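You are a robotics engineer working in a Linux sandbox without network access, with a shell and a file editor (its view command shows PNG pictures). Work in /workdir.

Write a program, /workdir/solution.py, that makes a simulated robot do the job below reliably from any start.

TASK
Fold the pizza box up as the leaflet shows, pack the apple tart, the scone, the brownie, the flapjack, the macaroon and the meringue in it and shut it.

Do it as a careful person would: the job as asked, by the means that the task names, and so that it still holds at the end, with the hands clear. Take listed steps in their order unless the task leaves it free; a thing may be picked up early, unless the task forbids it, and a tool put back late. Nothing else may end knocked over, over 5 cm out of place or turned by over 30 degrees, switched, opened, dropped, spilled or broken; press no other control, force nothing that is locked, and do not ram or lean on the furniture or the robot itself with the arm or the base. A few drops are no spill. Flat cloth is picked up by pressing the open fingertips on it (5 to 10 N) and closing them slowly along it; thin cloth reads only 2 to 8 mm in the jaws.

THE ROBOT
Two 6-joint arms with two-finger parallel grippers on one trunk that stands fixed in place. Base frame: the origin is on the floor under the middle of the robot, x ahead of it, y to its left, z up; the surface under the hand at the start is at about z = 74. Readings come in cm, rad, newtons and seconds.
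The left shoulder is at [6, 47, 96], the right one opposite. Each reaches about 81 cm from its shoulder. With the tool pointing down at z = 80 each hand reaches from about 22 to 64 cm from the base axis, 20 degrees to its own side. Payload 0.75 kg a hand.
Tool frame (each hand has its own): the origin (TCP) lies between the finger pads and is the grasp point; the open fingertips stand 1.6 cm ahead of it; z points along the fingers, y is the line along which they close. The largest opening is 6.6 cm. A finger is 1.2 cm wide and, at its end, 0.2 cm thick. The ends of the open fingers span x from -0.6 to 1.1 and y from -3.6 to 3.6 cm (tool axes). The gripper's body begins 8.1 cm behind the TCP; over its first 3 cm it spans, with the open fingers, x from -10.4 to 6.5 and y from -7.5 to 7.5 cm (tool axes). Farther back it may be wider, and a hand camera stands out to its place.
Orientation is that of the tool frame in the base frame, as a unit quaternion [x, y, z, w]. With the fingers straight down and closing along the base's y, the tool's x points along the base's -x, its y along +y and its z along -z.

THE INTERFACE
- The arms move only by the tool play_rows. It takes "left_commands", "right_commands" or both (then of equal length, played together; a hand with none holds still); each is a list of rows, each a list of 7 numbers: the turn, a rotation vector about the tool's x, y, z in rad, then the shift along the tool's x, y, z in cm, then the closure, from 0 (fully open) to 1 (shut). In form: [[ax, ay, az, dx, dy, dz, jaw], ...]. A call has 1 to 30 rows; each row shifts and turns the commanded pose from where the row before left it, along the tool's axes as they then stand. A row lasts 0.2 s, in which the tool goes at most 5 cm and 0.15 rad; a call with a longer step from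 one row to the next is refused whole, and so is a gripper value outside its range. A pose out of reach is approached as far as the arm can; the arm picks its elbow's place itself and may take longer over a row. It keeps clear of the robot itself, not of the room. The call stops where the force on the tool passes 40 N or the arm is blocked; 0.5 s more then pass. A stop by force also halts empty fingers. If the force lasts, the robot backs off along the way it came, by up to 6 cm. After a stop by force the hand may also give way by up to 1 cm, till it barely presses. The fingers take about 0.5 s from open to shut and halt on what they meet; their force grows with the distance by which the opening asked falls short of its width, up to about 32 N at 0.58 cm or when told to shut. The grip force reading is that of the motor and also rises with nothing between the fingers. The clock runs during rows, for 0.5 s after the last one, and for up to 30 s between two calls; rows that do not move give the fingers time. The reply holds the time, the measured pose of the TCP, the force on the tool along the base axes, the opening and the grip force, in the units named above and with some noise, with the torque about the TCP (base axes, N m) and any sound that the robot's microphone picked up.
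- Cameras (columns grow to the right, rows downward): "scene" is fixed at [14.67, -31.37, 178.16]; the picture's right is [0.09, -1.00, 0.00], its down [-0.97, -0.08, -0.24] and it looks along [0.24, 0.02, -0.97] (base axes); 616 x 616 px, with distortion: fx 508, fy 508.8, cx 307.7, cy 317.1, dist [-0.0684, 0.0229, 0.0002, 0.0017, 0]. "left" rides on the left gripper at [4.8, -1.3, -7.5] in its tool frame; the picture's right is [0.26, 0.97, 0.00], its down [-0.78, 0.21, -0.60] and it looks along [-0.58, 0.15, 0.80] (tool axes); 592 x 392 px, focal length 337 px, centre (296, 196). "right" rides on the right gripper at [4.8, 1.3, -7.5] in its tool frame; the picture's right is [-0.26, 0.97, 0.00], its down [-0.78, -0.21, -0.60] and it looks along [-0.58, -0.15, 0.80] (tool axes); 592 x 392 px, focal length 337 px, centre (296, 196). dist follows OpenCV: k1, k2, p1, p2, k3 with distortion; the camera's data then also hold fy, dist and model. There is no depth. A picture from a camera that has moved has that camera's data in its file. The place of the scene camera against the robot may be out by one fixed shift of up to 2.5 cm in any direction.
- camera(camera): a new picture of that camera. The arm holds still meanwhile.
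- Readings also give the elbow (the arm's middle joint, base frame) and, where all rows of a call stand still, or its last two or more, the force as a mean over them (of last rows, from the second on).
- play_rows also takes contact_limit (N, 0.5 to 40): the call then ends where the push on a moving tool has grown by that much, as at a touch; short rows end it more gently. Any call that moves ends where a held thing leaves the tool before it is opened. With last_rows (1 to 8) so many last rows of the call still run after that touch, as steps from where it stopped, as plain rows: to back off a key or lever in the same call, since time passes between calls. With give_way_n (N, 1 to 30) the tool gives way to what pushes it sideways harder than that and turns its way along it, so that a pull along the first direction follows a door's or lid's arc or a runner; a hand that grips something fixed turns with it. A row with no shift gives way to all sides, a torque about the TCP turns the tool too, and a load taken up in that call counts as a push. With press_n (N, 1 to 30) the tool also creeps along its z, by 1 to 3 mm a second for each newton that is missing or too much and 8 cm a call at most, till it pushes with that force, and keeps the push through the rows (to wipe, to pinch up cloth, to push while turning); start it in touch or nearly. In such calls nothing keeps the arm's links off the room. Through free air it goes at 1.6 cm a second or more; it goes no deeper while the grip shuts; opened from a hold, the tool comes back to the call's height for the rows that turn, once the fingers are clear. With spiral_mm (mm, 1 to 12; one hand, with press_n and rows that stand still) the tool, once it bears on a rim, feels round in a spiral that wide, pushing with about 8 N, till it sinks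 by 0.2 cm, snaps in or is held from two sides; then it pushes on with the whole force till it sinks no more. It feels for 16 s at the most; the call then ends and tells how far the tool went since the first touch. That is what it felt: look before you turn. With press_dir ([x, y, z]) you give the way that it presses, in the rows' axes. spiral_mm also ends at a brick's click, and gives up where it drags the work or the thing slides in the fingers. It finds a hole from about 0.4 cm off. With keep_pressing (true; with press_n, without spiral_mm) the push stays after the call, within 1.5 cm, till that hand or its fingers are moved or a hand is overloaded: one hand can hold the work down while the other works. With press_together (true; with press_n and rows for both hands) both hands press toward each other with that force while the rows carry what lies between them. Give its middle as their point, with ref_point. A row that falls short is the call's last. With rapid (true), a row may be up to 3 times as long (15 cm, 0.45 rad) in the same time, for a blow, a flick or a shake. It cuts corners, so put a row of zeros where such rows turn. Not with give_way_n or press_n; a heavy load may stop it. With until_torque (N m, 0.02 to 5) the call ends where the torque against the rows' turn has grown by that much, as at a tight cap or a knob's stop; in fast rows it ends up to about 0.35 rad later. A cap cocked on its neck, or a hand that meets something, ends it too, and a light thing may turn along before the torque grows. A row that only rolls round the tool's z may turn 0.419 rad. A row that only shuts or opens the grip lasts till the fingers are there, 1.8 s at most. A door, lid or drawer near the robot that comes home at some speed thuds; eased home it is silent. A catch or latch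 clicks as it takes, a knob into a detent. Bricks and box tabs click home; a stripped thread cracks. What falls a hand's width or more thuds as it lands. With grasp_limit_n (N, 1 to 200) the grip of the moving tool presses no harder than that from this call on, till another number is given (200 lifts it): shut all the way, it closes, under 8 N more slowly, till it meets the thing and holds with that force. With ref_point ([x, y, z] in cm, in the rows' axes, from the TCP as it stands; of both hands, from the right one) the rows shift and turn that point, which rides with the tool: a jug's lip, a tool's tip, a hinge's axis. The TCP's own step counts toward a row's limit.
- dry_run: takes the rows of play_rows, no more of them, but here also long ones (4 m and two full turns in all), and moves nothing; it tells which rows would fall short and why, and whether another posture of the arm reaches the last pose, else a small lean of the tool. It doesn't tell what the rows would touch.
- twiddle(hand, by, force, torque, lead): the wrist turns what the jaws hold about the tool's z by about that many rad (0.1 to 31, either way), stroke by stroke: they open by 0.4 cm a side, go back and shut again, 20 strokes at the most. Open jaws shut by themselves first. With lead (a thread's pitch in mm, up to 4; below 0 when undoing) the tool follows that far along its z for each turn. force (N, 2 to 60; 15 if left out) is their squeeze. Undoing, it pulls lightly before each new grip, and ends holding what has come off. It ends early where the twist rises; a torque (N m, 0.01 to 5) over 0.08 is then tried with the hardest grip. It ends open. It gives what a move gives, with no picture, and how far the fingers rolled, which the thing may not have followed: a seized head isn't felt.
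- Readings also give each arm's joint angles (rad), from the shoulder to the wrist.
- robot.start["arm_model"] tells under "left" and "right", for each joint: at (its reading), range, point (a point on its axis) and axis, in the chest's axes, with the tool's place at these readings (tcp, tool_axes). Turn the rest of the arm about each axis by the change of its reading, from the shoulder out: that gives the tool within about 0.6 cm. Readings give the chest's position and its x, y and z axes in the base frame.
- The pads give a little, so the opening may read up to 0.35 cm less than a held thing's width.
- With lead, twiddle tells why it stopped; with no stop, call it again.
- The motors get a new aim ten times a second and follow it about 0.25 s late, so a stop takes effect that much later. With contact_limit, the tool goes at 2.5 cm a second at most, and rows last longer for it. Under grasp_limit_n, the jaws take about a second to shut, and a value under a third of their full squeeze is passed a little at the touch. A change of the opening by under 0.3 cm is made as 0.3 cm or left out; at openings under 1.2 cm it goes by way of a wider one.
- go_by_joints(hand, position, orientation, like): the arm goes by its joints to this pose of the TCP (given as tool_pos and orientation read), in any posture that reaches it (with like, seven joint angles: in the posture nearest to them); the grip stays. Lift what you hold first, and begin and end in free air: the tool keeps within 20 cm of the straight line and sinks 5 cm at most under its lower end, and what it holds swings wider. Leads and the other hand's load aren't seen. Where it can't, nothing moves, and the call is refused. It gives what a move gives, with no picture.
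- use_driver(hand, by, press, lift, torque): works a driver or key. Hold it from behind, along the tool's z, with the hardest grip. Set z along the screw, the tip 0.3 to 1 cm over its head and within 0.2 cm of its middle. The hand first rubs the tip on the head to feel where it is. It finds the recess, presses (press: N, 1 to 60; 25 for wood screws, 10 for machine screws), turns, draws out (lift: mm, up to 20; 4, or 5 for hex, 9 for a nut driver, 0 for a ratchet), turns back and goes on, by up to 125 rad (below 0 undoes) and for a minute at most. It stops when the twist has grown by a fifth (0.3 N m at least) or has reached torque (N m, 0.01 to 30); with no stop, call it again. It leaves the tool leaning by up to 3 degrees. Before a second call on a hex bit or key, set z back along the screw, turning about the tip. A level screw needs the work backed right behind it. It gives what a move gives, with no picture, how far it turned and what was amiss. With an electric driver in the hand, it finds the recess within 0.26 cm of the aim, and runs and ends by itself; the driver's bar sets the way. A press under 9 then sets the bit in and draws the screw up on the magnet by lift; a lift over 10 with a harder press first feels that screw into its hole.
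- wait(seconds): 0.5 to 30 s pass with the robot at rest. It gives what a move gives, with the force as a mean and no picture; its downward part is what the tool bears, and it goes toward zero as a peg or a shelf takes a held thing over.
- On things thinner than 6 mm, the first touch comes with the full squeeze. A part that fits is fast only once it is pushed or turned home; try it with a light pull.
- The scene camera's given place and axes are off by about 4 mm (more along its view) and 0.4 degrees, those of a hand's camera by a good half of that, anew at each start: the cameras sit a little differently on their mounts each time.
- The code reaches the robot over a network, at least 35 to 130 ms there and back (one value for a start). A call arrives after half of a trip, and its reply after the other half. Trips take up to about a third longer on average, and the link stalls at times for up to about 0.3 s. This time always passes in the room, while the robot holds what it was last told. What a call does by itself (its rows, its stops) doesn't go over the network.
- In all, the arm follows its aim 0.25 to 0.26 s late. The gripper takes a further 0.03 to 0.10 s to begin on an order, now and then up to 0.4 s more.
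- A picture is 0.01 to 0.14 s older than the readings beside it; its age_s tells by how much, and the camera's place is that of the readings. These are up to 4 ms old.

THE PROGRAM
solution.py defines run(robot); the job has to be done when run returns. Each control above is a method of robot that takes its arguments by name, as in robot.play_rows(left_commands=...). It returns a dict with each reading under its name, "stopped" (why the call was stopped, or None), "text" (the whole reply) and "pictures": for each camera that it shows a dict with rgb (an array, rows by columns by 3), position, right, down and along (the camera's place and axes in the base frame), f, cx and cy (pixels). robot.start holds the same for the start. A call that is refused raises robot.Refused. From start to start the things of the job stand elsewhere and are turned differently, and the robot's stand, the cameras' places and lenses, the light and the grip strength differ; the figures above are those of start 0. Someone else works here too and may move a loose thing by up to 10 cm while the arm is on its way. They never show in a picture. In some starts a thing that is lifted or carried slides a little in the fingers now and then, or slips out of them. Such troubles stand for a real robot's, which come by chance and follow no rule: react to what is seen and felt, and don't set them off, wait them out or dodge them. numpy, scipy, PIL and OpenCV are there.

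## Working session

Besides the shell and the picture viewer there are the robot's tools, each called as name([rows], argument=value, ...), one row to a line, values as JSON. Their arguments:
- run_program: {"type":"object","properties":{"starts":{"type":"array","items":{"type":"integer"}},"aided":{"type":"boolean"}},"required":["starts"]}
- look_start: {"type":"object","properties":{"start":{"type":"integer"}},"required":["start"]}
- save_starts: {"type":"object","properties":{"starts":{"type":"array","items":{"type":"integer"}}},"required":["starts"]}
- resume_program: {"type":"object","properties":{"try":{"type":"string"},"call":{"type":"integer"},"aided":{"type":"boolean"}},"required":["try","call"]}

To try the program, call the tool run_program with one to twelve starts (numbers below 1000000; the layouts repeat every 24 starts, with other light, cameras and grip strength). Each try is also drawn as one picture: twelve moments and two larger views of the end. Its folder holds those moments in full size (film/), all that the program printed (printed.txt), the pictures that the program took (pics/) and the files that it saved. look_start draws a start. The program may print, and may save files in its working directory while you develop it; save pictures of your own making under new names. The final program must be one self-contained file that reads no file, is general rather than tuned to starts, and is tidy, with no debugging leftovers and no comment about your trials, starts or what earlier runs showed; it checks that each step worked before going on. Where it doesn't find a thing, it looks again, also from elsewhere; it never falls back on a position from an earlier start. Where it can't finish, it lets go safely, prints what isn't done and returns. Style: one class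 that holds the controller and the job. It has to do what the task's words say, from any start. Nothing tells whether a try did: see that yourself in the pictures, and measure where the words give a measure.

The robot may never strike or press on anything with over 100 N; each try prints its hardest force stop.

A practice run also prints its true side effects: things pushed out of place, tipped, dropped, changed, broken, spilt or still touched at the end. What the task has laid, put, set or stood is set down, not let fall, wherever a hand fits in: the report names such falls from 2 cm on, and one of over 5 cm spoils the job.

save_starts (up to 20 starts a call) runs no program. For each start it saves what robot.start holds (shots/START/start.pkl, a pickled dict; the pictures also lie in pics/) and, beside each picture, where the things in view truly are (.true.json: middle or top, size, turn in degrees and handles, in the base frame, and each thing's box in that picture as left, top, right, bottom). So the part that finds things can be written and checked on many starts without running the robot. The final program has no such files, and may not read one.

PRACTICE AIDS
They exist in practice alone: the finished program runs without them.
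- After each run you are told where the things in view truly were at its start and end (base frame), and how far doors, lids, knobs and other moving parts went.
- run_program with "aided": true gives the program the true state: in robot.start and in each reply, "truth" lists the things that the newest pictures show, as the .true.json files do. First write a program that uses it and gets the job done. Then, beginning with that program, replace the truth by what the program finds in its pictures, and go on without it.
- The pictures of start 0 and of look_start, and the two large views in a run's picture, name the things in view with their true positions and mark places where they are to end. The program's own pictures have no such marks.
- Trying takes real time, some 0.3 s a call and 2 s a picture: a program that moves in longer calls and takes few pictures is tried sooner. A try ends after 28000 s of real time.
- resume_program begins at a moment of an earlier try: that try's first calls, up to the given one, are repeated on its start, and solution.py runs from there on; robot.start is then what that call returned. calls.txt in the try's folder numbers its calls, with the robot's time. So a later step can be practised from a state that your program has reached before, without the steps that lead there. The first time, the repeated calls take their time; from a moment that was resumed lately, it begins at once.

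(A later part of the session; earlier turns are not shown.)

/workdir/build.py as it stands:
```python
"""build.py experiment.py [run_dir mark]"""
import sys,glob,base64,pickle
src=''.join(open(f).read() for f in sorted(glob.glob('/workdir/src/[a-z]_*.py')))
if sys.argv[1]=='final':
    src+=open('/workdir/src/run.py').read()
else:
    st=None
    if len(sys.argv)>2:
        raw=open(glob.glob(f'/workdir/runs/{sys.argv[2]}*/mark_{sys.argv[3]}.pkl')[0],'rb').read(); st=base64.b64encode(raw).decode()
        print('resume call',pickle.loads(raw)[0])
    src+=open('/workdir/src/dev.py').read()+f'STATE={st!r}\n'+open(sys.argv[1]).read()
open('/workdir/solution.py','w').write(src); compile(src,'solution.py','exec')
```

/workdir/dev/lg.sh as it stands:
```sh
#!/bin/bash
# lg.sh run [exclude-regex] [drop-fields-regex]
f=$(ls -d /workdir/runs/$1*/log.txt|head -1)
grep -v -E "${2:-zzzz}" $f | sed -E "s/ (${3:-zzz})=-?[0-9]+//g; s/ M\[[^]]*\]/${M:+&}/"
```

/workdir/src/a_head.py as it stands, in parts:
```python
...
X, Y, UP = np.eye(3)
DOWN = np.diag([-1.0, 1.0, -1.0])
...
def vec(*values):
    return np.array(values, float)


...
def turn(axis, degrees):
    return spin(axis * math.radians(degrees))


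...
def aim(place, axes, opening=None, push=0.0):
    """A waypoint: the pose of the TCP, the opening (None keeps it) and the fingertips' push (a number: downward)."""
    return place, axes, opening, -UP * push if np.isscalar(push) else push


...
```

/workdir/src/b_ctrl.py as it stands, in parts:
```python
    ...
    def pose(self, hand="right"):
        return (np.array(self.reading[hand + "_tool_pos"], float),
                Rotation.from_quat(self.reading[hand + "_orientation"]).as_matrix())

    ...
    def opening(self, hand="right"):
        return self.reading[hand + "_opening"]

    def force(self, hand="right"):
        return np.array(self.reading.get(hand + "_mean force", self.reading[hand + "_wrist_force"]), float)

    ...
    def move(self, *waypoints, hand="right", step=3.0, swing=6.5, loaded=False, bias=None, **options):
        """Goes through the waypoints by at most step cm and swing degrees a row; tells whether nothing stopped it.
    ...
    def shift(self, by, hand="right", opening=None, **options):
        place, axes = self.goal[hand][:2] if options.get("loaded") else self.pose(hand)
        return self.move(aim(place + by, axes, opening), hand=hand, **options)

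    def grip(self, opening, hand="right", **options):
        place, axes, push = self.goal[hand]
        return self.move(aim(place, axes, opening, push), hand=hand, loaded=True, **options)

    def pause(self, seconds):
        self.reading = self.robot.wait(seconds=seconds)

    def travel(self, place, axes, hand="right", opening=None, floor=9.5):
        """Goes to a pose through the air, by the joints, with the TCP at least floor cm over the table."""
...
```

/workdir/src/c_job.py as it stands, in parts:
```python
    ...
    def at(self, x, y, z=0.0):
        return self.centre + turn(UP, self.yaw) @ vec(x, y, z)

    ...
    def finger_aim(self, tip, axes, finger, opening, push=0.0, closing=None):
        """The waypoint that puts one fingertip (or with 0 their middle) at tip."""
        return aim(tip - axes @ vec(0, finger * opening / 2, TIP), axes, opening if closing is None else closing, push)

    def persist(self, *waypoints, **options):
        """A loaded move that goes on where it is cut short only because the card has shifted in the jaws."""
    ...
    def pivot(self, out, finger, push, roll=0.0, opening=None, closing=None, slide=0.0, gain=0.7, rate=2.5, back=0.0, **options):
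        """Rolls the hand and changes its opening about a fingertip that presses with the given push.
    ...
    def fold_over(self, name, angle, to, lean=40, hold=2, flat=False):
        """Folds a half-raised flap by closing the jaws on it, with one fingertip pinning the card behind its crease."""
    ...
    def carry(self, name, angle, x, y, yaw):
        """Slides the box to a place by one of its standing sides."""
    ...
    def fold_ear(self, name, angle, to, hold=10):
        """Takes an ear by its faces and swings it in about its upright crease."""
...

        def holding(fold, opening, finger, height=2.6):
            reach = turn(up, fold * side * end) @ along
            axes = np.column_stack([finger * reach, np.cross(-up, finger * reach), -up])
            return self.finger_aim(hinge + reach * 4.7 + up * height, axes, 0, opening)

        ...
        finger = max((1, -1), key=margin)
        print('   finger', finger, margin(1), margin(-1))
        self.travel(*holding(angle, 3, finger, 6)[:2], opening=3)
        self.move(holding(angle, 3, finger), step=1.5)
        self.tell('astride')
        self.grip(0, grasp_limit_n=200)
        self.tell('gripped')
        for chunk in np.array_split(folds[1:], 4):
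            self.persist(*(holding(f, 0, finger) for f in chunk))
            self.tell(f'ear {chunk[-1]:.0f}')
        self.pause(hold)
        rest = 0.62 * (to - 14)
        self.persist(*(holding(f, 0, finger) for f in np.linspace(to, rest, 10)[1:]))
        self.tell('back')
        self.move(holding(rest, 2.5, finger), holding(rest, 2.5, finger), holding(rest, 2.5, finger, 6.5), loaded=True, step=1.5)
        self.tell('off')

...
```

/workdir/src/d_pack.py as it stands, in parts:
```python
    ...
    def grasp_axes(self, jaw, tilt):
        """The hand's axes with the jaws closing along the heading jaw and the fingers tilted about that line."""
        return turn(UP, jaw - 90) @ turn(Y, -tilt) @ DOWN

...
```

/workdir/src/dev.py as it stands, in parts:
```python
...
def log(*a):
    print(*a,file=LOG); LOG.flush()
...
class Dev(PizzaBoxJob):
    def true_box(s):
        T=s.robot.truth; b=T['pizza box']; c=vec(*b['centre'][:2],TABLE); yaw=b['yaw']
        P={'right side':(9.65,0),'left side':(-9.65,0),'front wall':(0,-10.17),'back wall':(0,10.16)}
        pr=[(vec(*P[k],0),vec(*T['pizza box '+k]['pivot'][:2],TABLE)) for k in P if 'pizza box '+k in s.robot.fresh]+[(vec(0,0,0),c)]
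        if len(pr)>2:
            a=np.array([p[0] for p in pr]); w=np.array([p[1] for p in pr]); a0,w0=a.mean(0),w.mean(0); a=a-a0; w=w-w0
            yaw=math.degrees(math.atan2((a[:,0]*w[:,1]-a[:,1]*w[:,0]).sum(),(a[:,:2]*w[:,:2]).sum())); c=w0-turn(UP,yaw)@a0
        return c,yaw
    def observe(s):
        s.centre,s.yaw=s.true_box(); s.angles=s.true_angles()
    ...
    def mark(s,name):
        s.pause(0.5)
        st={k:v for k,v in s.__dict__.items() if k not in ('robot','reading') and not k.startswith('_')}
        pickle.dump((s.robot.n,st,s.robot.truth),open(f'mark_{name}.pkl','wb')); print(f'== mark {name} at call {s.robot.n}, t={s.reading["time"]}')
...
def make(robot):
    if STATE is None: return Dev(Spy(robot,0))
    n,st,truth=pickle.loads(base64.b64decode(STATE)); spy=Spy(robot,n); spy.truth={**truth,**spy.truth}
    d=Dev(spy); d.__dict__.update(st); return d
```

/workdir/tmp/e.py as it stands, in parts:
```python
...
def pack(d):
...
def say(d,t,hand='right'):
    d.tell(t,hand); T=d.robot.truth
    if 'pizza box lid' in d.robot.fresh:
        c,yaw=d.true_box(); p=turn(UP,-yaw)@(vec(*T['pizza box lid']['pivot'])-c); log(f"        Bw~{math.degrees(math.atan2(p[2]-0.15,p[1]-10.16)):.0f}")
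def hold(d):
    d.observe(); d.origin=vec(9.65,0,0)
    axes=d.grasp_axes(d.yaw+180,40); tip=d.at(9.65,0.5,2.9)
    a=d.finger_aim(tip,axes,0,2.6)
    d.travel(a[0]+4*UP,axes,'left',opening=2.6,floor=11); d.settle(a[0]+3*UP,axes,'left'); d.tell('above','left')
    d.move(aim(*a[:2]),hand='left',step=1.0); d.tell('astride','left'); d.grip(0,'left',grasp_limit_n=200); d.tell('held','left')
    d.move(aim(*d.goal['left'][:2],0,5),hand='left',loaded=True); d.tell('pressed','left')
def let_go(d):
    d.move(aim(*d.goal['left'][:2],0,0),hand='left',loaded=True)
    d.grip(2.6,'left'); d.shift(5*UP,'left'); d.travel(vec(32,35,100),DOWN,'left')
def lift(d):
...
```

```bash
cd /workdir; dev/lg.sh 070 "over:|up:|astride|down:|lies" "Fw|Iw|Ls|Rw|Lw" | cut -c1-170
```

```text
-- right back ear
696 gripped: op 0.20/32 F[1 0 2] [-4.5 1.1 2.6][-4.5 0.9 2.6] box 39.1,-38.7,184.9 Rs=91 Rbe=78 Lbe=78
697 ear 99: op 0.20/32 F[1 0 1] [-4.6 -0.6 2.5][-4.6 -0.8 2.6] box 39.1,-38.7,185.2 Rs=92 Wt=90 Rbe=99 Lbe=78
698 ear 120: op 0.20/32 F[2 -1 -1] [-4.1 -2.2 2.6][-4. -2.4 2.6] box 39.3,-38.6,185.8 Rs=92 Wt=90 Rbe=121 Lbe=78
699 ear 142: op 0.17/32 F[3 1 -2] [-3.1 -3.4 2.7][-3. -3.5 2.7] box 38.5,-38.1,189.3 Rs=92 Wt=90 Rbe=139 Lbe=78
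700 ear 160: op 0.17/32 F[2 0 -3] [-2.5 -3.9 2.7][-2.4 -4. 2.8] box 36.6,-36.9,198.0 z74.3 t0 Rs=92 Wt=90 Rbe=149 Lbe=78
702 back: op 0.17/32 F[-2 0 1] [-4.5 1.2 2.6][-4.5 1.1 2.6] box 35.6,-36.6,202.2 Rs=92 Rbe=75 Lbe=78
703 off: op 2.49/0 F[-1 1 -2] [-4.2 2.5 6.5][-5. 0.1 6.5] box 35.6,-36.6,202.2 Rs=92 Rbe=75 Lbe=78
-- left back ear
706 gripped: op 0.17/32 F[1 0 1] [4.4 1.2 2.9][4.5 1. 2.9] box 35.5,-36.6,202.3 Rs=92 Rbe=75 Lbe=76
707 ear 99: op 0.20/32 F[2 -1 -1] [4.6 -0.4 2.8][4.6 -0.6 2.8] box 35.6,-36.5,202.4 Rs=92 Wt=90 Rbe=75 Lbe=97
708 ear 120: op 0.17/32 F[-4 0 1] [4.1 -2.2 3. ][4. -2.4 3.1] box 35.8,-36.5,201.9 z74.3 t1 Rs=92 Wt=90 Rbe=75 Lbe=119
709 ear 142: op 0.20/32 F[-3 -1 1] [3. -3.5 2.9][2.9 -3.6 2.9] box 35.8,-36.5,202.0 Rs=92 Wt=90 Rbe=75 Lbe=140
710 ear 160: op 0.20/32 F[-5 -1 2] [1.8 -4.3 2.9][1.6 -4.4 2.9] box 35.8,-36.5,202.0 Rs=92 Wt=90 Rbe=75 Lbe=158
712 back: op 0.17/32 F[-3 0 0] [4.5 0.2 3. ][4.5 -0. 3. ] box 35.8,-36.4,202.0 z74.4 t1 Rs=92 Wt=90 Rbe=75 Lbe=88
713 off: op 2.49/0 F[-1 0 -2] [4.7 1.4 6.7][4.7 -1.1 6.7] box 35.8,-36.4,202.0 Rs=92 Wt=90 Rbe=75 Lbe=88
719 down inset 4.3 to 160 lean 45: op 6.55/0 F[4 -4 18] [0.3 2. 0.2][0.3 -4.6 0.2] box 35.8,-36.4,202.0 Rbe=75 Fl=89 Lbe=88
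720 fold 104: op 4.34/0 F[-2 -2 20] [0.4 -0.5 1.3][0.4 -4.7 0.2] box 35.8,-36.4,202.0 Rbe=75 Fl=111 Lbe=88
721 fold 120: op 3.95/0 F[-3 0 19] [0.7 -1.4 2.1][0.6 -4.8 0.1] box 35.8,-36.4,202.0 Rbe=75 Fl=121 Lbe=88
722 fold 135: op 2.97/0 F[-4 -2 18] [0.9 -2.6 2. ][0.9 -4.8 -0. ] box 35.8,-36.4,202.0 Rbe=75 Fl=138 Lbe=88
723 fold 160: op 1.57/0 F[1 -3 17] [0.9 -3.6 1.1][0.9 -4.7 0. ] box 35.8,-36.4,202.0 Rbe=75 Fl=160 Lbe=88
724 flat: op 1.57/0 F[4 -3 11] [0.7 -3.7 0.8][0.7 -5.2 0.2] box 35.6,-36.3,202.0 Rbe=75 Fl=169 Lbe=88
725 flat: op 1.71/1 F[0 0 11] [0.5 -3.6 0.7][0.5 -5.3 0.7] box 35.4,-36.2,202.0 Rbe=75 Fl=172 Lbe=88
727 flat: op 1.71/0 F[-1 0 13] [0.5 -3.6 0.7][0.5 -5.3 0.7] box 35.4,-36.2,202.0 Rbe=75 Fl=172 Lbe=88
729 off: op 1.68/0 F[0 2 -2] [0.2 -0.7 6. ][0.3 -2.3 6.1] box 35.1,-35.4,201.0 Rbe=75 Fl=103 Lbe=88
-- scone [38.5 -1.5 74. ] (0.3691785194649583, 150, 0, 4.3)
736 gripped: op 3.86/4 F[0 0 1] [-16.7 -29. 0.2][-14.3 -32. 0.3] box 35.1,-35.4,201.3 Rs=92 Wt=90 Lbe=88
-- meringue [53.5 -8.6 74. ] (9.40314641296669, 135, 9, 4.2)
747 gripped: op 4.06/2 F[-2 -1 3] [-27.9 -16.8 0.3][-26.3 -20.5 0.3] box 35.1,-35.4,201.3 Rs=92 Wt=90 Rbe=75 Lbe=88
-- apple tart [40.4  6.2 74. ] (15.192491804934331, 150, 15, 4.6)
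756 gripped: op 4.14/4 F[1 1 1] [-22. -35.4 0.6][-19.4 -38.6 0.6] box 35.1,-35.4,201.6 Wt=90
-- flapjack [49.5  0.7 74. ] None
   relay left (22.534446103100564, 73.0, 18, 3.0)
768 gripped: op 2.91/3 F[-3 4 1] [-26.1 -26.4 1.5][-28. -28.7 1.5] box 35.1,-35.4,201.5 Rs=92 Wt=90 Rbe=75 Lbe=88
-- flapjack [38.1 -1.7 74. ] (4.42144932979107, 211.0, 0, 3.0)
781 gripped: op 2.88/4 F[0 0 2] [-16.5 -30.6 0.7][-13.7 -30.1 0.7] box 35.1,-35.4,201.5 Rs=92 Wt=90 Lbe=88
-- brownie [49.2  6.7 74. ] None
   relay left (5.999274252955734, 2.0, 3, 4.0)
793 gripped: op 3.58/3 F[0 0 2] [-26.7 -34.5 0.2][-30. -33.3 0.2] box 35.1,-35.4,201.5 Rs=92 Wt=90 Rbe=75 Lbe=88
-- brownie [38.3 -2.3 74. ] (1.6098873131333182, 120.0, 0, 4.0)
805 gripped: op 3.56/4 F[-2 -3 1] [-16.1 -28.1 1.2][-15.5 -31.6 1.2] box 35.1,-35.4,201.5 Rs=92 Wt=90 Lbe=88
-- macaroon [58.   3.3 74. ] None
   relay left (30.330454859342534, 45, 30, 4.2)
817 gripped: op 4.09/2 F[-3 3 1] [-33.9 -26.3 0.9][-37.7 -28. 0.9] box 35.1,-35.4,201.5 Rs=92 Wt=90 Rbe=75 Lbe=88
-- macaroon [38.2 -2.1 74. ] (0.3764113043631634, 150, 0, 4.2)
827 gripped: op 4.06/1 F[-2 -3 1] [-16.7 -28.3 0.1][-14.2 -31.5 0.1] box 35.1,-35.4,201.5 Rs=92 Wt=90 Lbe=88
835 gripped: op 0.20/32 F[1 -1 2] [0.1 3.8 2.6][0.3 3.8 2.6] box 35.3,-35.2,202.0 Rs=91 Wt=90 Rbe=75 Lbe=88
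836 carried: op 0.17/32 F[-2 -4 0] [0.2 3.8 2.8][0.3 3.8 2.8] box 38.3,-14.1,203.6 z74.3 t1 Rs=90 Wt=90 Rbe=75 Lbe=88
837 off: op 2.58/0 F[0 -1 -3] [-1.3 3.8 7.8][1.3 3.8 7.8] box 38.3,-14.0,203.5 Rs=90 Wt=90 Rbe=75 Lbe=88
843 above: op 2.69/0 F[-2 5 0] [1.3 0.6 5.8][-1.4 0.6 5.8] box 38.3,-14.0,203.6 Rs=90 Wt=90 Rbe=75 Fl=103
845 held: op 0.20/32 F[-1 4 3] [0.2 0.7 2.7][0. 0.7 2.7] box 38.5,-14.1,202.6 Rs=89 Wt=90 Rbe=75 Fl=103
846 pressed: op 0.20/32 F[2 -5 10] [0.3 0.6 2.7][0.1 0.6 2.7] box 38.5,-14.1,202.8 Rs=89 Wt=90 Rbe=75 Fl=103
849 gripped: op 0.20/32 F[0 2 1] [-1.8 24. 1.7][-1.8 23.8 1.7] box 38.6,-14.1,202.9 Rs=89 Wt=90 Rbe=75 Fl=104
850 lift 20: op 0.20/32 F[4 3 -4] [-1.8 22.2 9.4][-1.8 22. 9.3] box 38.5,-14.1,202.8 z74.2 t1 Rs=89 Wt=90 Rbe=75 Fl=95 Lid=9
        Bw~13
851 lift 40: op 0.20/32 F[-1 2 -7] [-1.6 17.4 15.9][-1.6 17.3 15.8] box 38.6,-14.0,203.1 z74.3 t1 Rs=89 Wt=90 Rbe=76 Fl=90 Lid=30
        Bw~16
852 lift 60: op 0.20/32 F[-6 -2 -8] [-0.9 10.9 20.9][-1. 10.8 20.7] box 38.7,-13.9,204.2 z74.8 t3 Rs=89 Wt=89 Rbe=77 Fl=84 Lid=49
        Bw~28
853 lift 80: op 0.20/32 F[-5 -6 -8] [-0.4 3.7 23.5][-0.4 3.6 23.3] box 39.0,-13.7,206.0 z75.4 t6 Rs=89 Wt=87 Rbe=78 Fl=78 Lid=64
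        Bw~42
854 lift 100: op 0.22/32 F[-2 -7 -3] [-0.6 -3.9 23.4][-0.6 -4. 23.2] box 39.2,-13.4,207.8 z75.6 t7 Rs=88 Wt=80 Rbe=81 Fl=68 Lid=76
        Bw~54
855 paused: op 0.20/32 F[-2 -5 -3] [-0.9 -4.1 23.7][-0.9 -4.2 23.5] box 39.0,-13.3,206.5 z74.9 t4 Rs=89 Wt=80 Rbe=86 Fl=73 Lid=49
        Bw~64
856 back: op 0.20/32 F[4 4 -3] [-1.6 15.8 17.3][-1.6 15.7 17.2] box 38.6,-13.9,202.9 Rs=89 Wt=80 Rbe=85 Fl=100 Lid=22
        Bw~26
857 off: op 3.00/0 F[0 0 -3] [-1.8 12.8 21.5][-1.7 11.2 19. ] box 38.6,-13.9,202.6 Rs=89 Wt=80 Rbe=85 Fl=100 Lid=23
        Bw~18
859 scene: op 3.00/0 F[0 0 -2] [-1.8 12.7 21.6][-1.7 11.1 19. ] box 38.6,-13.9,202.6 Rs=89 Wt=80 Rbe=85 Fl=100 Lid=23
28 [-0.18  0.78  1.33  0.7   1.6  -0.77]
45 [-0.1   0.6   1.44  0.69  1.57 -0.66]
60 [ 0.    0.46  1.51  0.67  1.52 -0.55]
```

```bash
cd /workdir; python3 - <<'E'
s=open('/workdir/src/c_job.py').read()
s=s.replace("def holding(fold, opening, finger, height=2.6):","def holding(fold, opening, finger, height=2.9):").replace("reach * 4.7 + up * height","reach * (5.0 - 0.3 * finger) + up * height")
s=s.replace("rest = 0.62 * (to - 14)","rest = 0.65 * (to - 14)")
open('/workdir/src/c_job.py','w').write(s)
E
cat >> tmp/lid.py <<'E'
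def behind(d,bw,theta,r=16.5,clear=0.0):
    out=turn(UP,d.yaw)@Y; axis=np.cross(out,UP)
    tip=d.at(0,10.16,0.15)+turn(axis,bw)@out*5.07+turn(axis,theta)@(out*r-UP*(0.35+clear))
    axes=turn(axis,-np.interp(theta,(30,60,110,165),(50,42,30,0)))@np.column_stack([np.cross(UP,-out),-out,-UP])
    return d.finger_aim(tip,axes,0,0)
def lid_state(d):
    T=d.robot.truth; c,yaw=d.true_box(); p=turn(UP,-yaw)@(vec(*T['pizza box lid']['pivot'])-c)
    bw=math.degrees(math.atan2(p[2]-0.15,p[1]-10.16)); return bw,bw+T['pizza box lid']['now']
def shut(d,r=16.5):
    d.observe(); bw,th=lid_state(d); log('lid',bw,th)
    w=behind(d,bw,th,r=24,clear=2.5); d.move(aim(d.pose()[0]+5*UP,d.pose()[1],0)); d.travel(w[0]+UP*10,w[1],opening=0,floor=28)
    d.move(w,behind(d,bw,th,r=r,clear=2.5),step=1.5); say(d,'behind')
    for t0,t1 in zip(*(lambda a:(a[:-1],a[1:]))(np.linspace(th,130,6))):
        d.move(*(behind(d,np.interp(t,(th,110),(bw,90)),t,r) for t in np.linspace(t0,t1,6)[1:]),loaded=True); say(d,f'push {t1:.0f}')
    let_go(d); d.mark('ajar'); say(d,'ajar')
    for t in range(130,180,10):
        d.move(behind(d,90,t+5,r),behind(d,90,t+10,r),loaded=True,step=0.8); say(d,f'push {t+10}')
        if d.force()[2]>12: break
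    d.robot.camera(camera='scene'); d.mark('down')
    out=turn(UP,d.yaw)@Y
    for k in range(3): d.pivot(out,0,-12*UP-3*out,closing=0); say(d,'press')
    d.mark('pressed')
    d.pivot(out,0,-2*UP,closing=0)
    d.shift(10*UP,step=0.7); d.pause(2); say(d,'off')
E
cat tmp/pack.py tmp/lid.py > tmp/e.py; cat >> tmp/e.py <<'E'
def run(robot):
    d=make(robot); d.observe()
    for n in ('right back ear','left back ear'):
        for k in range(3):
            d.observe(); log('--',n)
            if d.angles[n]>85.5: break
            d.fold_ear(n,d.angles[n],160,hold=3)
        else: return
    d.observe(); d.fold_over('lid flap',89,160,45,flat=True); d.mark('ready')
    d.origin=None; d.travel(vec(32,35,100),DOWN,'left')
    pack(d); d.observe()
    d.carry('right side',90,38,-14,203); d.observe(); d.travel(d.at(-2,34,10),turn(UP,20)@DOWN,opening=4); d.mark('middle')
    hold(d)
    if d.opening('left')<0.1: return
    lift(d)
    if d.opening()<1: return
    d.mark('raised'); shut(d)
E
python3 build.py tmp/e.py 064 flap
```

```text
resume call 693
```

resume_program(try="runs/064_start9", call=693, aided=true)

```text
start 9: the program ran to its end; ended at 1528 s after 203 calls; force stops 0; side effects: bake box front is still touched; bake box lid is still touched; picture: runs/071_start9/film.png
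truly, at the start (base frame, cm): pizza box middle [51.5, -33.4, 74.1], turned 176.0 degrees; apple tart middle [40.4, 6.2, 74.9], turned -104.0 degrees; pizza box inside top [51.5, -33.5, 74.3], turned 176.0 degrees; scone middle [38.5, -1.5, 75.2], turned -29.0 degrees; brownie middle [49.2, 6.7, 75.0], turned -88.0 degrees; flapjack middle [49.5, 0.7, 74.9], turned -17.0 degrees; macaroon middle [58.0, 3.3, 75.2], turned -73.0 degrees; meringue middle [53.5, -8.6, 75.2], turned -98.0 degrees; folded green t-shirt middle [45.6, 86.1, 77.0], turned -89.0 degrees; folded blue t-shirt middle [46.1, 86.6, 75.0], turned -91.0 degrees; pizza box right front ear middle [40.2, -19.8, 74.1], turned to -0.0 degrees (shut 90.0, open 0.0); pizza box right side middle [39.4, -32.6, 74.1], turned to 0.0 degrees (shut 90.0, open 0.0); pizza box wall top middle [52.6, -17.9, 74.1], turned to -0.0 degrees (shut 90.0, open 0.0); pizza box inner wall middle [52.7, -15.1, 74.1], turned to 0.0 degrees (shut 90.0, open 0.0); pizza box front wall middle [52.4, -20.7, 74.1], turned to -0.0 degrees (shut 90.0, open 0.0); pizza box right back ear middle [38.6, -45.2, 74.1], turned to 0.0 degrees (shut 90.0, open 0.0)
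truly, at the end (base frame, cm): pizza box middle [31.1, -7.4, 74.1], turned -117.0 degrees; pizza box inside top [31.2, -7.5, 74.3], turned -117.0 degrees; scone middle [32.8, -14.5, 75.5], turned -28.0 degrees; brownie middle [28.3, -5.7, 75.3], turned -28.0 degrees; flapjack middle [25.7, -11.3, 75.2], turned -116.0 degrees; macaroon middle [31.0, -0.9, 75.5], turned -84.0 degrees; pizza box lid middle [38.1, -11.0, 88.2], turned to 29.2 degrees (shut 90.0, open 0.0); pizza box lid flap middle [33.4, -8.6, 96.8], turned to 84.5 degrees (shut 90.0, open 0.0); pizza box left lid wing middle [40.4, -2.0, 87.9], turned to 93.3 degrees (shut 90.0, open 0.0); pizza box right lid wing middle [32.0, -18.7, 87.9], turned to 77.4 degrees (shut 90.0, open 0.0); pizza box left side middle [35.5, 1.2, 76.7], turned to 89.3 degrees (shut 90.0, open 0.0); pizza box right side middle [26.7, -16.0, 76.7], turned to 91.5 degrees (shut 90.0, open 0.0); pizza box wall top middle [22.3, -2.9, 79.2], turned to 90.3 degrees (shut 90.0, open 0.0); pizza box inner wall middle [22.6, -3.1, 76.7], turned to 88.9 degrees (shut 90.0, open 0.0); pizza box front wall middle [22.0, -2.8, 76.7], turned to 89.4 degrees (shut 90.0, open 0.0)
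truly, parts that move: pizza box right front ear turns from 90 (shut) to 0 (open) degrees: -0 at the start, -0 to -0 on the way, -0 at the end; pizza box right side turns from 90 (shut) to 0 (open) degrees: 0 at the start, 0 to 91.5 on the way, 91.5 at the end; pizza box wall top turns from 90 (shut) to 0 (open) degrees: -0 at the start, -0 to 90.5 on the way, 90.3 at the end; pizza box inner wall turns from 90 (shut) to 0 (open) degrees: 0 at the start, 0 to 88.9 on the way, 88.9 at the end; pizza box front wall turns from 90 (shut) to 0 (open) degrees: -0 at the start, -0 to 90.5 on the way, 89.4 at the end; pizza box right back ear turns from 90 (shut) to 0 (open) degrees: 0 at the start, 0 to 153.2 on the way, 97.8 at the end; pizza box lid flap turns from 90 (shut) to 0 (open) degrees: 89.1 at the start, 79.8 to 172 on the way, 84.5 at the end; pizza box lid turns from 90 (shut) to 0 (open) degrees: 0 at the start, -1 to 40.5 on the way, 29.2 at the end
   finger -1 -0.13530865794979174 0.6732040202838081
   finger -1 0.13398781060493947 0.5874148697962127
   finger 1 0.8048235464431815 -0.8182028305622917
== mark ready at call 740, t=1231.3
== mark middle at call 850, t=1443.9
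== mark raised at call 869, t=1478.4
== mark ajar at call 882, t=1506.5
== mark down at call 889, t=1515.1
== mark pressed at call 893, t=1520.1
```

```bash
cd /workdir; dev/lg.sh 071 "over:|up:|astride|down:|lies|gripped|relay|^-- [a-z ]* \[|fold 1|ear 99|ear 120" "Fw|Iw|Ls|Rs" | cut -c1-170
```

```text
-- right back ear
699 ear 142: op 0.17/32 F[2 0 -2] [-3.9 -3.5 3. ][-3.8 -3.6 3. ] box 37.4,-37.4,194.5 z74.3 t0 Wt=90 Rbe=134 Rw=93 Lbe=78
700 ear 160: op 0.17/32 F[3 0 -3] [-3.7 -3.6 3. ][-3.6 -3.7 3. ] box 33.8,-35.8,210.3 z74.4 t1 Wt=90 Rbe=136 Rw=93 Lbe=78
702 back: op 0.17/32 F[-2 0 0] [-4.8 1.8 2.9][-4.9 1.6 2.9] box 33.5,-35.9,211.7 Rbe=70 Rw=93 Lbe=78 Lw=93
703 off: op 2.49/0 F[-1 1 -2] [-4.6 3. 6.5][-5.6 0.7 6.5] box 33.4,-35.9,211.7 Rbe=70 Rw=93 Lbe=78 Lw=93
-- right back ear
707 ear 93: op 0.17/32 F[4 -1 -1] [-5.2 -0.3 2.9][-5.2 -0.5 2.9] box 33.5,-36.0,212.8 Wt=90 Rbe=94 Rw=93 Lbe=78
708 ear 117: op 0.17/32 F[3 0 -3] [-4.7 -2.3 2.9][-4.7 -2.4 2.9] box 33.3,-35.8,213.3 Wt=90 Rbe=117 Rw=93 Lbe=78
709 ear 140: op 0.17/32 F[3 -1 -2] [-3.8 -3.6 3. ][-3.7 -3.8 3. ] box 32.0,-35.5,218.1 z74.3 t0 Wt=90 Rbe=135 Rw=93 Lbe=78
710 ear 160: op 0.17/32 F[3 1 -2] [-2.5 -4.6 3. ][-2.4 -4.7 3. ] box 31.6,-35.4,220.1 z74.3 t1 Wt=90 Rbe=153 Rw=93 Lbe=78
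712 back: op 0.17/32 F[-2 0 5] [-5.3 0.3 2.8][-5.3 0.1 2.8] box 31.6,-35.5,220.1 Wt=90 Rbe=88 Rw=93 Lbe=78
713 off: op 2.49/0 F[-1 0 -2] [-5.3 1.6 6.5][-5.5 -0.9 6.5] box 31.6,-35.5,220.1 Wt=90 Rbe=88 Rw=93 Lbe=78
-- right back ear
-- left back ear
718 ear 121: op 0.20/32 F[3 1 -2] [4.1 -2.3 3.2][4. -2.4 3.1] box 32.2,-35.4,220.2 z74.2 t1 Wt=90 Rbe=88 Lbe=119 Lw=93
719 ear 142: op 0.20/31 F[-2 -2 2] [3.1 -3.6 3.2][2.9 -3.7 3.2] box 32.1,-35.4,220.0 z74.3 t1 Wt=90 Rbe=88 Lbe=141 Lw=93
720 ear 160: op 0.20/32 F[-4 -2 2] [1.8 -4.5 3.2][1.6 -4.5 3.2] box 32.2,-35.4,220.3 z74.3 t1 Wt=90 Rbe=88 Lbe=158 Lw=93
722 back: op 0.20/32 F[-4 0 2] [4.7 0.1 3.1][4.6 -0.1 3. ] box 32.0,-34.5,217.0 z74.3 t1 Wt=90 Rbe=88 Lbe=90 Lw=93
723 off: op 2.49/0 F[-1 -1 -3] [4.6 1.3 6.6][4.5 -1.2 6.6] box 32.0,-34.5,217.0 Wt=90 Rbe=88 Lbe=90 Lw=93
-- left back ear
729 down inset 4.3 to 160 lean 45: op 6.55/0 F[3 -2 18] [0.2 2.1 0.2][0.2 -4.4 0.2] box 32.0,-34.5,217.0 Rbe=88 Rw=93 Fl=89 Lbe=90 Lw=93
734 flat: op 1.46/0 F[3 -3 11] [0.5 -3.7 0.8][0.5 -5.1 0.3] box 31.8,-34.4,217.0 Rbe=88 Rw=93 Fl=170 Lbe=90 Lw=93
735 flat: op 1.62/1 F[2 -1 12] [0.2 -3.6 0.7][0.2 -5.2 0.8] box 31.7,-34.4,217.0 Rbe=88 Rw=93 Fl=172 Lbe=90 Lw=93
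737 flat: op 1.57/1 F[0 0 13] [0.2 -3.6 0.7][0.2 -5.2 0.8] box 31.7,-34.4,217.0 Rbe=88 Rw=93 Fl=172 Lbe=90 Lw=93
739 off: op 1.57/0 F[0 0 -3] [0.4 -0.7 6.3][0.4 -2.3 6.4] box 31.5,-34.1,217.0 Rbe=88 Rw=93 Fl=103 Lbe=90 Lw=93
847 carried: op 0.17/32 F[-2 -3 -1] [-0.2 3.8 2.9][-0.1 3.8 2.9] box 37.6,-14.2,204.5 Wt=90 Rbe=88 Rw=93 Lbe=90
848 off: op 2.58/0 F[0 0 -2] [-1.5 3.8 8. ][1.1 3.7 8. ] box 37.6,-14.2,204.6 Wt=90 Rbe=88 Rw=93 Lbe=90
854 above: op 2.72/0 F[2 -7 -2] [1.1 0.6 5.7][-1.6 0.6 5.8] box 37.6,-14.2,204.4 Wt=90 Rbe=88 Rw=93 Fl=103 Lw=93
856 held: op 0.20/32 F[-2 6 2] [0.3 0.8 4.1][0.1 0.8 4.1] box 37.8,-14.3,203.9 Wt=90 Rbe=88 Rw=93 Fl=103 Lw=93
857 pressed: op 0.20/32 F[0 1 9] [0.3 0.8 4.1][0.1 0.8 4.1] box 37.8,-14.3,203.9 Wt=90 Rbe=88 Rw=93 Fl=103 Lw=93
861 lift 20: op 0.20/32 F[4 2 -3] [-2. 22.2 9.4][-2. 22.1 9.3] box 37.8,-14.3,203.9 Wt=90 Rbe=88 Rw=93 Fl=95 Lid=9 Lw=93
        Bw~12
862 lift 40: op 0.20/32 F[-2 1 -4] [-1.8 17.7 16.3][-1.8 17.6 16.1] box 37.8,-14.3,204.1 z74.3 t1 Wt=90 Rbe=88 Rw=93 Fl=93 Lid=11 Lw=93
        Bw~31
863 lift 60: op 0.20/32 F[-4 -3 -3] [-1.7 11.4 21.2][-1.7 11.4 21. ] box 37.8,-14.2,204.6 z74.3 t1 Wt=90 Rbe=88 Rw=93 Fl=92 Lid=11 Lw=93
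        Bw~50
864 lift 80: op 0.17/32 F[-3 -4 -2] [-1.5 3.8 23.9][-1.5 3.7 23.8] box 37.8,-14.1,205.2 z74.3 t1 Wt=90 Rbe=88 Rw=93 Fl=88 Lid=11 Lw=93
        Bw~70
865 lift 100: op 0.17/32 F[-5 -8 -3] [-1.9 -4.4 23.9][-1.9 -4.4 23.8] box 37.8,-14.1,204.8 z74.3 t1 Wt=90 Rbe=90 Rw=93 Fl=80 Lid=9 Lw=93
        Bw~91
866 paused: op 0.17/32 F[-4 -8 -3] [-1.9 -4.5 23.9][-1.9 -4.5 23.7] box 37.8,-14.1,204.8 z74.3 t1 Wt=90 Rbe=90 Rw=93 Fl=80 Lid=9 Lw=93
        Bw~91
867 back: op 0.17/32 F[3 3 -2] [-1.7 16.1 17.5][-1.7 16. 17.3] box 37.8,-14.2,204.6 Wt=90 Rbe=90 Rw=93 Fl=105 Lw=93
        Bw~44
868 off: op 2.97/0 F[1 0 -2] [-1.8 12.7 21.3][-1.8 11.1 18.8] box 37.8,-14.2,204.7 Wt=90 Rbe=90 Fl=104 Bw=32 Lw=93
        Bw~32
lid 31.95993906186192 31.05993906186192
872 behind: op 0.00/24 F[6 -1 -2] [-0.3 19.7 8.9][-0.3 19.7 8.9] box 37.9,-14.2,204.4 Wt=90 Rbe=90 Rw=93 Fl=104 Lw=93
        Bw~32
873 push 51: op 0.00/24 F[6 0 -1] [-0.1 14.3 16.6][-0.1 14.3 16.6] box 37.9,-14.2,204.4 Wt=90 Rbe=90 Rw=93 Fl=104 Lw=93
        Bw~51
874 push 71: op 0.00/24 F[5 0 -1] [-0.1 8.3 20.2][-0.1 8.3 20.2] box 37.9,-14.2,204.4 Wt=90 Rbe=90 Rw=93 Fl=104 Lid=3 Lw=93
        Bw~66
875 push 90: op 0.00/24 F[6 1 -1] [-0. 1.3 21.9][-0. 1.3 21.9] box 37.9,-14.2,204.4 Wt=90 Rbe=90 Rw=93 Fl=104 Lid=6 Lw=93
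        Bw~83
876 push 110: op 0.00/23 F[5 0 1] [-0.2 -5. 21.1][-0.2 -5. 21.1] box 37.9,-14.2,204.4 Wt=90 Rbe=90 Rw=93 Fl=104 Lid=17 Lw=93
        Bw~91
877 push 130: op 0.00/24 F[2 -20 12] [-1.5 -4.4 19.1][-1.5 -4.4 19.1] box 37.7,-13.9,206.7 Wt=90 Rbe=90 Rw=94 Fl=104 Lid=17 Lw=93
        Bw~90
882 ajar: op 0.00/24 F[1 0 1] [-1.4 -3.7 18.8][-1.4 -3.7 18.8] box 32.4,-10.8,230.9 Rbe=90 Rw=78 Fl=84 Lid=17 Bw=90 Lbe=90 Lw=93
        Bw~91
883 push 140: op 0.00/24 F[-3 -3 0] [-1.7 -5.5 16.5][-1.7 -5.5 16.5] box 32.4,-10.8,230.9 Rbe=90 Rw=78 Fl=84 Lid=27 Bw=90 Lbe=90 Lw=93
        Bw~91
884 push 150: op 0.00/24 F[-3 -4 2] [-2.5 -7.2 14.2][-2.5 -7.2 14.2] box 32.4,-10.8,230.9 Wt=90 Rw=78 Fl=84 Lid=40 Bw=90 Lbe=90 Lw=93
        Bw~91
885 push 160: op 0.00/24 F[0 -4 4] [-1.9 -5.3 11.9][-1.9 -5.3 11.9] box 31.4,-8.9,236.7 Rbe=90 Rw=78 Fl=84 Lid=40 Bw=90 Lbe=90 Lw=93
        Bw~90
886 push 170: op 0.00/24 F[6 -4 12] [-1.7 -3.6 9.8][-1.7 -3.6 9.8] box 31.1,-8.1,239.7 Rbe=91 Rw=78 Fl=84 Lid=40 Bw=91 Lbe=92 Lw=93
        Bw~90
887 push 180: op 0.00/24 F[9 -7 21] [-1.6 -1.8 7.8][-1.6 -1.8 7.8] box 30.9,-7.5,242.2 Rbe=98 Rw=78 Lid=40 Bw=91 Lbe=98 Lw=93
        Bw~91
890 press: op 0.00/24 F[5 -6 10] [-1.5 -1.4 7.4][-1.5 -1.4 7.4] box 30.9,-7.5,242.2 Wt=90 Rw=77 Fl=84 Lid=40 Lw=93
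        Bw~91
891 press: op 0.00/23 F[5 -2 9] [-1.4 -1.4 7.4][-1.4 -1.4 7.4] box 30.9,-7.5,242.2 Wt=90 Rw=77 Fl=84 Lid=40 Lw=93
        Bw~91
892 press: op 0.00/24 F[5 -1 6] [-1.3 -1.1 7.1][-1.3 -1.1 7.1] box 30.9,-7.5,242.2 Wt=90 Rw=77 Fl=84 Lid=40 Lw=93
        Bw~91
896 off: op 0.00/24 F[1 0 -2] [-1.2 -1.5 17.1][-1.2 -1.5 17.1] box 31.1,-7.4,243.1 Wt=90 Rw=77 Fl=84 Lid=29 Lw=93
        Bw~80
```

```bash
cd /workdir; python3 - <<'E'
s=open('/workdir/src/c_job.py').read()
s=s.replace("def holding(fold, opening, finger, height=2.9):","def holding(fold, opening, finger, height=2.9, push=0.0):").replace("reach * (5.0 - 0.3 * finger) + up * height, axes, 0, opening)","reach * (4.9 - 0.25 * finger) + up * height, axes, 0, opening, push)")
s=s.replace("self.persist(*(holding(f, 0, finger) for f in chunk))","self.persist(*(holding(f, 0, finger, push=5.0) for f in chunk))")
open('/workdir/src/c_job.py','w').write(s)
s=open('/workdir/tmp/lid.py').read()
s=s.replace("axes=d.grasp_axes(d.yaw+180,40); tip=d.at(9.65,0.5,2.9)","axes=d.grasp_axes(d.yaw+180,45); tip=d.at(9.65,-4.3,3.1)")
s=s.replace("d.grip(2.6,'left'); d.shift(5*UP,'left'); d.travel(vec(32,35,100),DOWN,'left')","d.grip(2.2,'left'); ax=d.pose('left')[1]; d.shift(-9*ax[:,2]+UP,'left',step=1.5)\n    if far: d.travel(vec(32,35,100),DOWN,'left')").replace("def let_go(d):","def let_go(d,far=True):")
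s=s.replace("np.linspace(th,130,6)","np.linspace(th,112,4)").replace("np.linspace(t0,t1,6)","np.linspace(t0,t1,8)").replace("for t in range(130,180,10):\n        d.move(behind(d,90,t+5,r),behind(d,90,t+10,r)","for t in range(112,180,10):\n        d.move(behind(d,90,t+5,r),behind(d,90,min(180,t+10),r)")
open('/workdir/tmp/lid.py','w').write(s)
E
cat tmp/lid.py > tmp/e.py; cat >> tmp/e.py <<'E'
def run(robot):
    d=make(robot); d.observe()
    let_go(d,False); hold(d); d.origin=vec(0,10.16,0)
    if d.opening('left')<0.1: return
    shut(d)
E
python3 build.py tmp/e.py 071 raised
```

```text
resume call 869
```

resume_program(try="runs/071_start9", call=869, aided=true)

```text
start 9: the program ran to its end; ended at 1541 s after 36 calls; force stops 0; side effects: none; picture: runs/072_start9/film.png
truly, at the start (base frame, cm): pizza box middle [51.5, -33.4, 74.1], turned 176.0 degrees; apple tart middle [40.4, 6.2, 74.9], turned -104.0 degrees; pizza box inside top [51.5, -33.5, 74.3], turned 176.0 degrees; scone middle [38.5, -1.5, 75.2], turned -29.0 degrees; brownie middle [49.2, 6.7, 75.0], turned -88.0 degrees; flapjack middle [49.5, 0.7, 74.9], turned -17.0 degrees; macaroon middle [58.0, 3.3, 75.2], turned -73.0 degrees; meringue middle [53.5, -8.6, 75.2], turned -98.0 degrees; folded green t-shirt middle [45.6, 86.1, 77.0], turned -89.0 degrees; folded blue t-shirt middle [46.1, 86.6, 75.0], turned -91.0 degrees; pizza box right front ear middle [40.2, -19.8, 74.1], turned to -0.0 degrees (shut 90.0, open 0.0); pizza box right side middle [39.4, -32.6, 74.1], turned to 0.0 degrees (shut 90.0, open 0.0); pizza box wall top middle [52.6, -17.9, 74.1], turned to -0.0 degrees (shut 90.0, open 0.0); pizza box inner wall middle [52.7, -15.1, 74.1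], turned to 0.0 degrees (shut 90.0, open 0.0); pizza box front wall middle [52.4, -20.7, 74.1], turned to -0.0 degrees (shut 90.0, open 0.0); pizza box right back ear middle [38.6, -45.2, 74.1], turned to 0.0 degrees (shut 90.0, open 0.0)
truly, at the end (base frame, cm): pizza box middle [38.1, -14.5, 74.1], turned -156.0 degrees; pizza box lid flap middle [35.3, -8.1, 86.0], turned to 102.7 degrees (shut 90.0, open 0.0); pizza box lid middle [38.9, -16.4, 83.5], turned to 68.5 degrees (shut 90.0, open 0.0); pizza box wall top middle [34.1, -5.5, 79.2], turned to 90.4 degrees (shut 90.0, open 0.0); pizza box inner wall middle [34.3, -5.8, 76.7], turned to 88.8 degrees (shut 90.0, open 0.0); pizza box right lid wing middle [30.1, -18.9, 82.0], turned to 92.7 degrees (shut 90.0, open 0.0); pizza box front wall middle [34.0, -5.1, 76.7], turned to 89.4 degrees (shut 90.0, open 0.0); pizza box left lid wing middle [46.8, -11.6, 82.0], turned to 93.2 degrees (shut 90.0, open 0.0); pizza box right side middle [29.2, -18.4, 76.7], turned to 89.4 degrees (shut 90.0, open 0.0); pizza box left side middle [47.0, -10.6, 76.7], turned to 89.4 degrees (shut 90.0, open 0.0); pizza box back wall middle [42.3, -24.0, 76.7], turned to 84.3 degrees (shut 90.0, open 0.0)
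truly, parts that move: pizza box right front ear turns from 90 (shut) to 0 (open) degrees: -0 at the start, -0 to -0 on the way, -0 at the end; pizza box right side turns from 90 (shut) to 0 (open) degrees: 0 at the start, 0 to 91.5 on the way, 89.4 at the end; pizza box wall top turns from 90 (shut) to 0 (open) degrees: -0 at the start, -0 to 90.5 on the way, 90.4 at the end; pizza box inner wall turns from 90 (shut) to 0 (open) degrees: 0 at the start, 0 to 88.8 on the way, 88.8 at the end; pizza box front wall turns from 90 (shut) to 0 (open) degrees: -0 at the start, -0 to 89.4 on the way, 89.4 at the end; pizza box right back ear turns from 90 (shut) to 0 (open) degrees: 0 at the start, 0 to 153.2 on the way, 90 at the end; pizza box lid flap turns from 90 (shut) to 0 (open) degrees: 89.1 at the start, 79.8 to 172 on the way, 102.7 at the end; pizza box lid turns from 90 (shut) to 0 (open) degrees: 0 at the start, -1.5 to 91.8 on the way, 68.5 at the end
== mark ajar at call 889, t=1517.1
== mark down at call 898, t=1528.6
== mark pressed at call 902, t=1533.5
```

```bash
cd /workdir; dev/lg.sh 072 "zzz" "Fw|Iw" | cut -c1-190
```

```text
874 above: op 2.58/0 F[1 -1 2] [1.4 -4.4 6.1][-1.2 -4.4 6.1] box 37.7,-14.7,203.6 Rs=89 Wt=90 Rbe=90 Rw=93 Fl=103 Lw=93
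  [875] !! left hand out of reach, approached as far as the arm can: row 4 (row 4: the arm would meet the robot's body; short by 0.5 cm and 0.0 rad)
875 astride: op 2.58/0 F[-1 2 3] [0.9 -4.1 3.9][-1.7 -4.1 3.9] box 37.7,-14.7,203.6 Rs=89 Wt=90 Rbe=90 Rw=93 Fl=103 Lw=93
876 held: op 0.20/32 F[0 -2 -1] [0.2 -4. 3.9][0. -4. 3.9] box 38.2,-14.7,202.6 Rs=89 Wt=90 Rbe=90 Rw=93 Fl=103 Lw=93
877 pressed: op 0.20/32 F[0 -1 3] [0.3 -4. 3.8][0.1 -4. 3.8] box 38.2,-14.6,202.6 Rs=89 Wt=90 Rbe=90 Rw=93 Fl=103 Lw=93
lid 30.510225791554454 29.010225791554454
881 behind: op 0.00/24 F[7 -1 -2] [0.2 19.9 7.8][0.2 19.9 7.8] box 38.2,-14.6,202.6 Rs=89 Wt=90 Rbe=90 Rw=93 Fl=103 Lw=93
        Bw~31
882 push 57: op 0.00/24 F[5 -1 0] [0. 12.5 17.2][0. 12.5 17.2] box 38.2,-14.6,202.6 Rs=89 Wt=90 Rbe=90 Rw=93 Fl=103 Lid=2 Lw=93
        Bw~56
883 push 84: op 0.00/24 F[5 1 0] [0.3 3.5 21.1][0.3 3.5 21.1] box 38.2,-14.6,202.6 Rs=89 Wt=90 Rbe=90 Rw=93 Fl=103 Lid=5 Lw=93
        Bw~78
884 push 112: op 0.00/24 F[-2 -1 0] [0.3 -5.8 20.6][0.3 -5.8 20.6] box 38.2,-14.6,202.6 Rs=89 Wt=90 Rbe=90 Rw=93 Fl=103 Lid=21 Lw=93
        Bw~91
889 ajar: op 0.00/24 F[0 -1 0] [0.2 -5.9 20.5][0.2 -5.9 20.5] box 38.2,-14.7,203.4 Rs=89 Rbe=90 Rw=93 Fl=103 Lid=21 Bw=90 Lbe=90 Lw=93
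        Bw~91
890 push 122: op 0.00/25 F[-4 -3 1] [0.2 -8.1 19.4][0.2 -8.1 19.4] box 38.1,-14.5,203.5 Rs=89 Wt=90 Rbe=90 Rw=93 Fl=103 Lid=30 Bw=90 Lw=93
        Bw~90
891 push 132: op 0.00/24 F[-3 -4 0] [0.1 -10.5 17.7][0.1 -10.5 17.7] box 38.1,-14.5,203.7 Rs=89 Wt=90 Rw=93 Fl=103 Lid=40 Bw=90 Ls=89 Lw=93
        Bw~90
892 push 142: op 0.00/24 F[-3 -4 1] [0.1 -12.6 15.8][0.1 -12.6 15.8] box 38.1,-14.5,203.7 Rs=89 Wt=90 Rw=93 Fl=103 Lid=50 Ls=89 Lw=93
        Bw~90
893 push 152: op 0.00/24 F[-4 -4 0] [0. -14.4 13.4][0. -14.4 13.4] box 38.1,-14.5,203.7 Rs=89 Wt=90 Rw=93 Fl=103 Lid=60 Ls=89 Lw=93
        Bw~90
894 push 162: op 0.00/24 F[-3 -4 1] [0.1 -15.5 10.8][0.1 -15.5 10.8] box 38.1,-14.5,203.7 Rs=89 Wt=90 Rw=93 Fl=103 Lid=70 Ls=89 Lw=93
        Bw~90
895 push 172: op 0.00/23 F[-1 -2 2] [0.1 -16.2 8. ][0.1 -16.2 8. ] box 38.1,-14.5,203.7 Rs=89 Wt=90 Rw=93 Fl=103 Lid=80 Ls=89 Lw=93
        Bw~90
896 push 182: op 0.00/24 F[0 0 2] [-0. -16.6 5.8][-0. -16.6 5.8] box 38.1,-14.5,203.7 Rs=89 Wt=90 Rw=93 Fl=103 Lid=88 Ls=89 Lw=93
        Bw~90
899 press: op 0.00/24 F[0 0 1] [0.4 -16.9 5.2][0.4 -16.9 5.2] box 38.1,-14.5,203.7 Rs=89 Wt=90 Rw=93 Fl=103 Lid=90 Bw=90 Ls=89 Lw=93
        Bw~90
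900 press: op 0.00/24 F[2 1 4] [0.9 -16.9 4.6][0.9 -16.9 4.6] box 38.1,-14.5,203.7 Rs=89 Wt=90 Rw=93 Fl=103 Lid=92 Bw=90 Ls=89 Lw=93
        Bw~90
901 press: op 0.00/24 F[2 -1 14] [0.9 -16.9 4.6][0.9 -16.9 4.6] box 38.1,-14.5,203.7 Rs=89 Wt=90 Rw=93 Fl=103 Lid=92 Bw=90 Ls=89 Lw=93
        Bw~90
905 off: op 0.00/24 F[0 0 -2] [1.2 -17. 14.2][1.2 -17. 14.2] box 38.1,-14.5,203.7 Rs=89 Wt=90 Rw=93 Fl=103 Lid=68 Bw=84 Ls=89 Lw=93
        Bw~83
```

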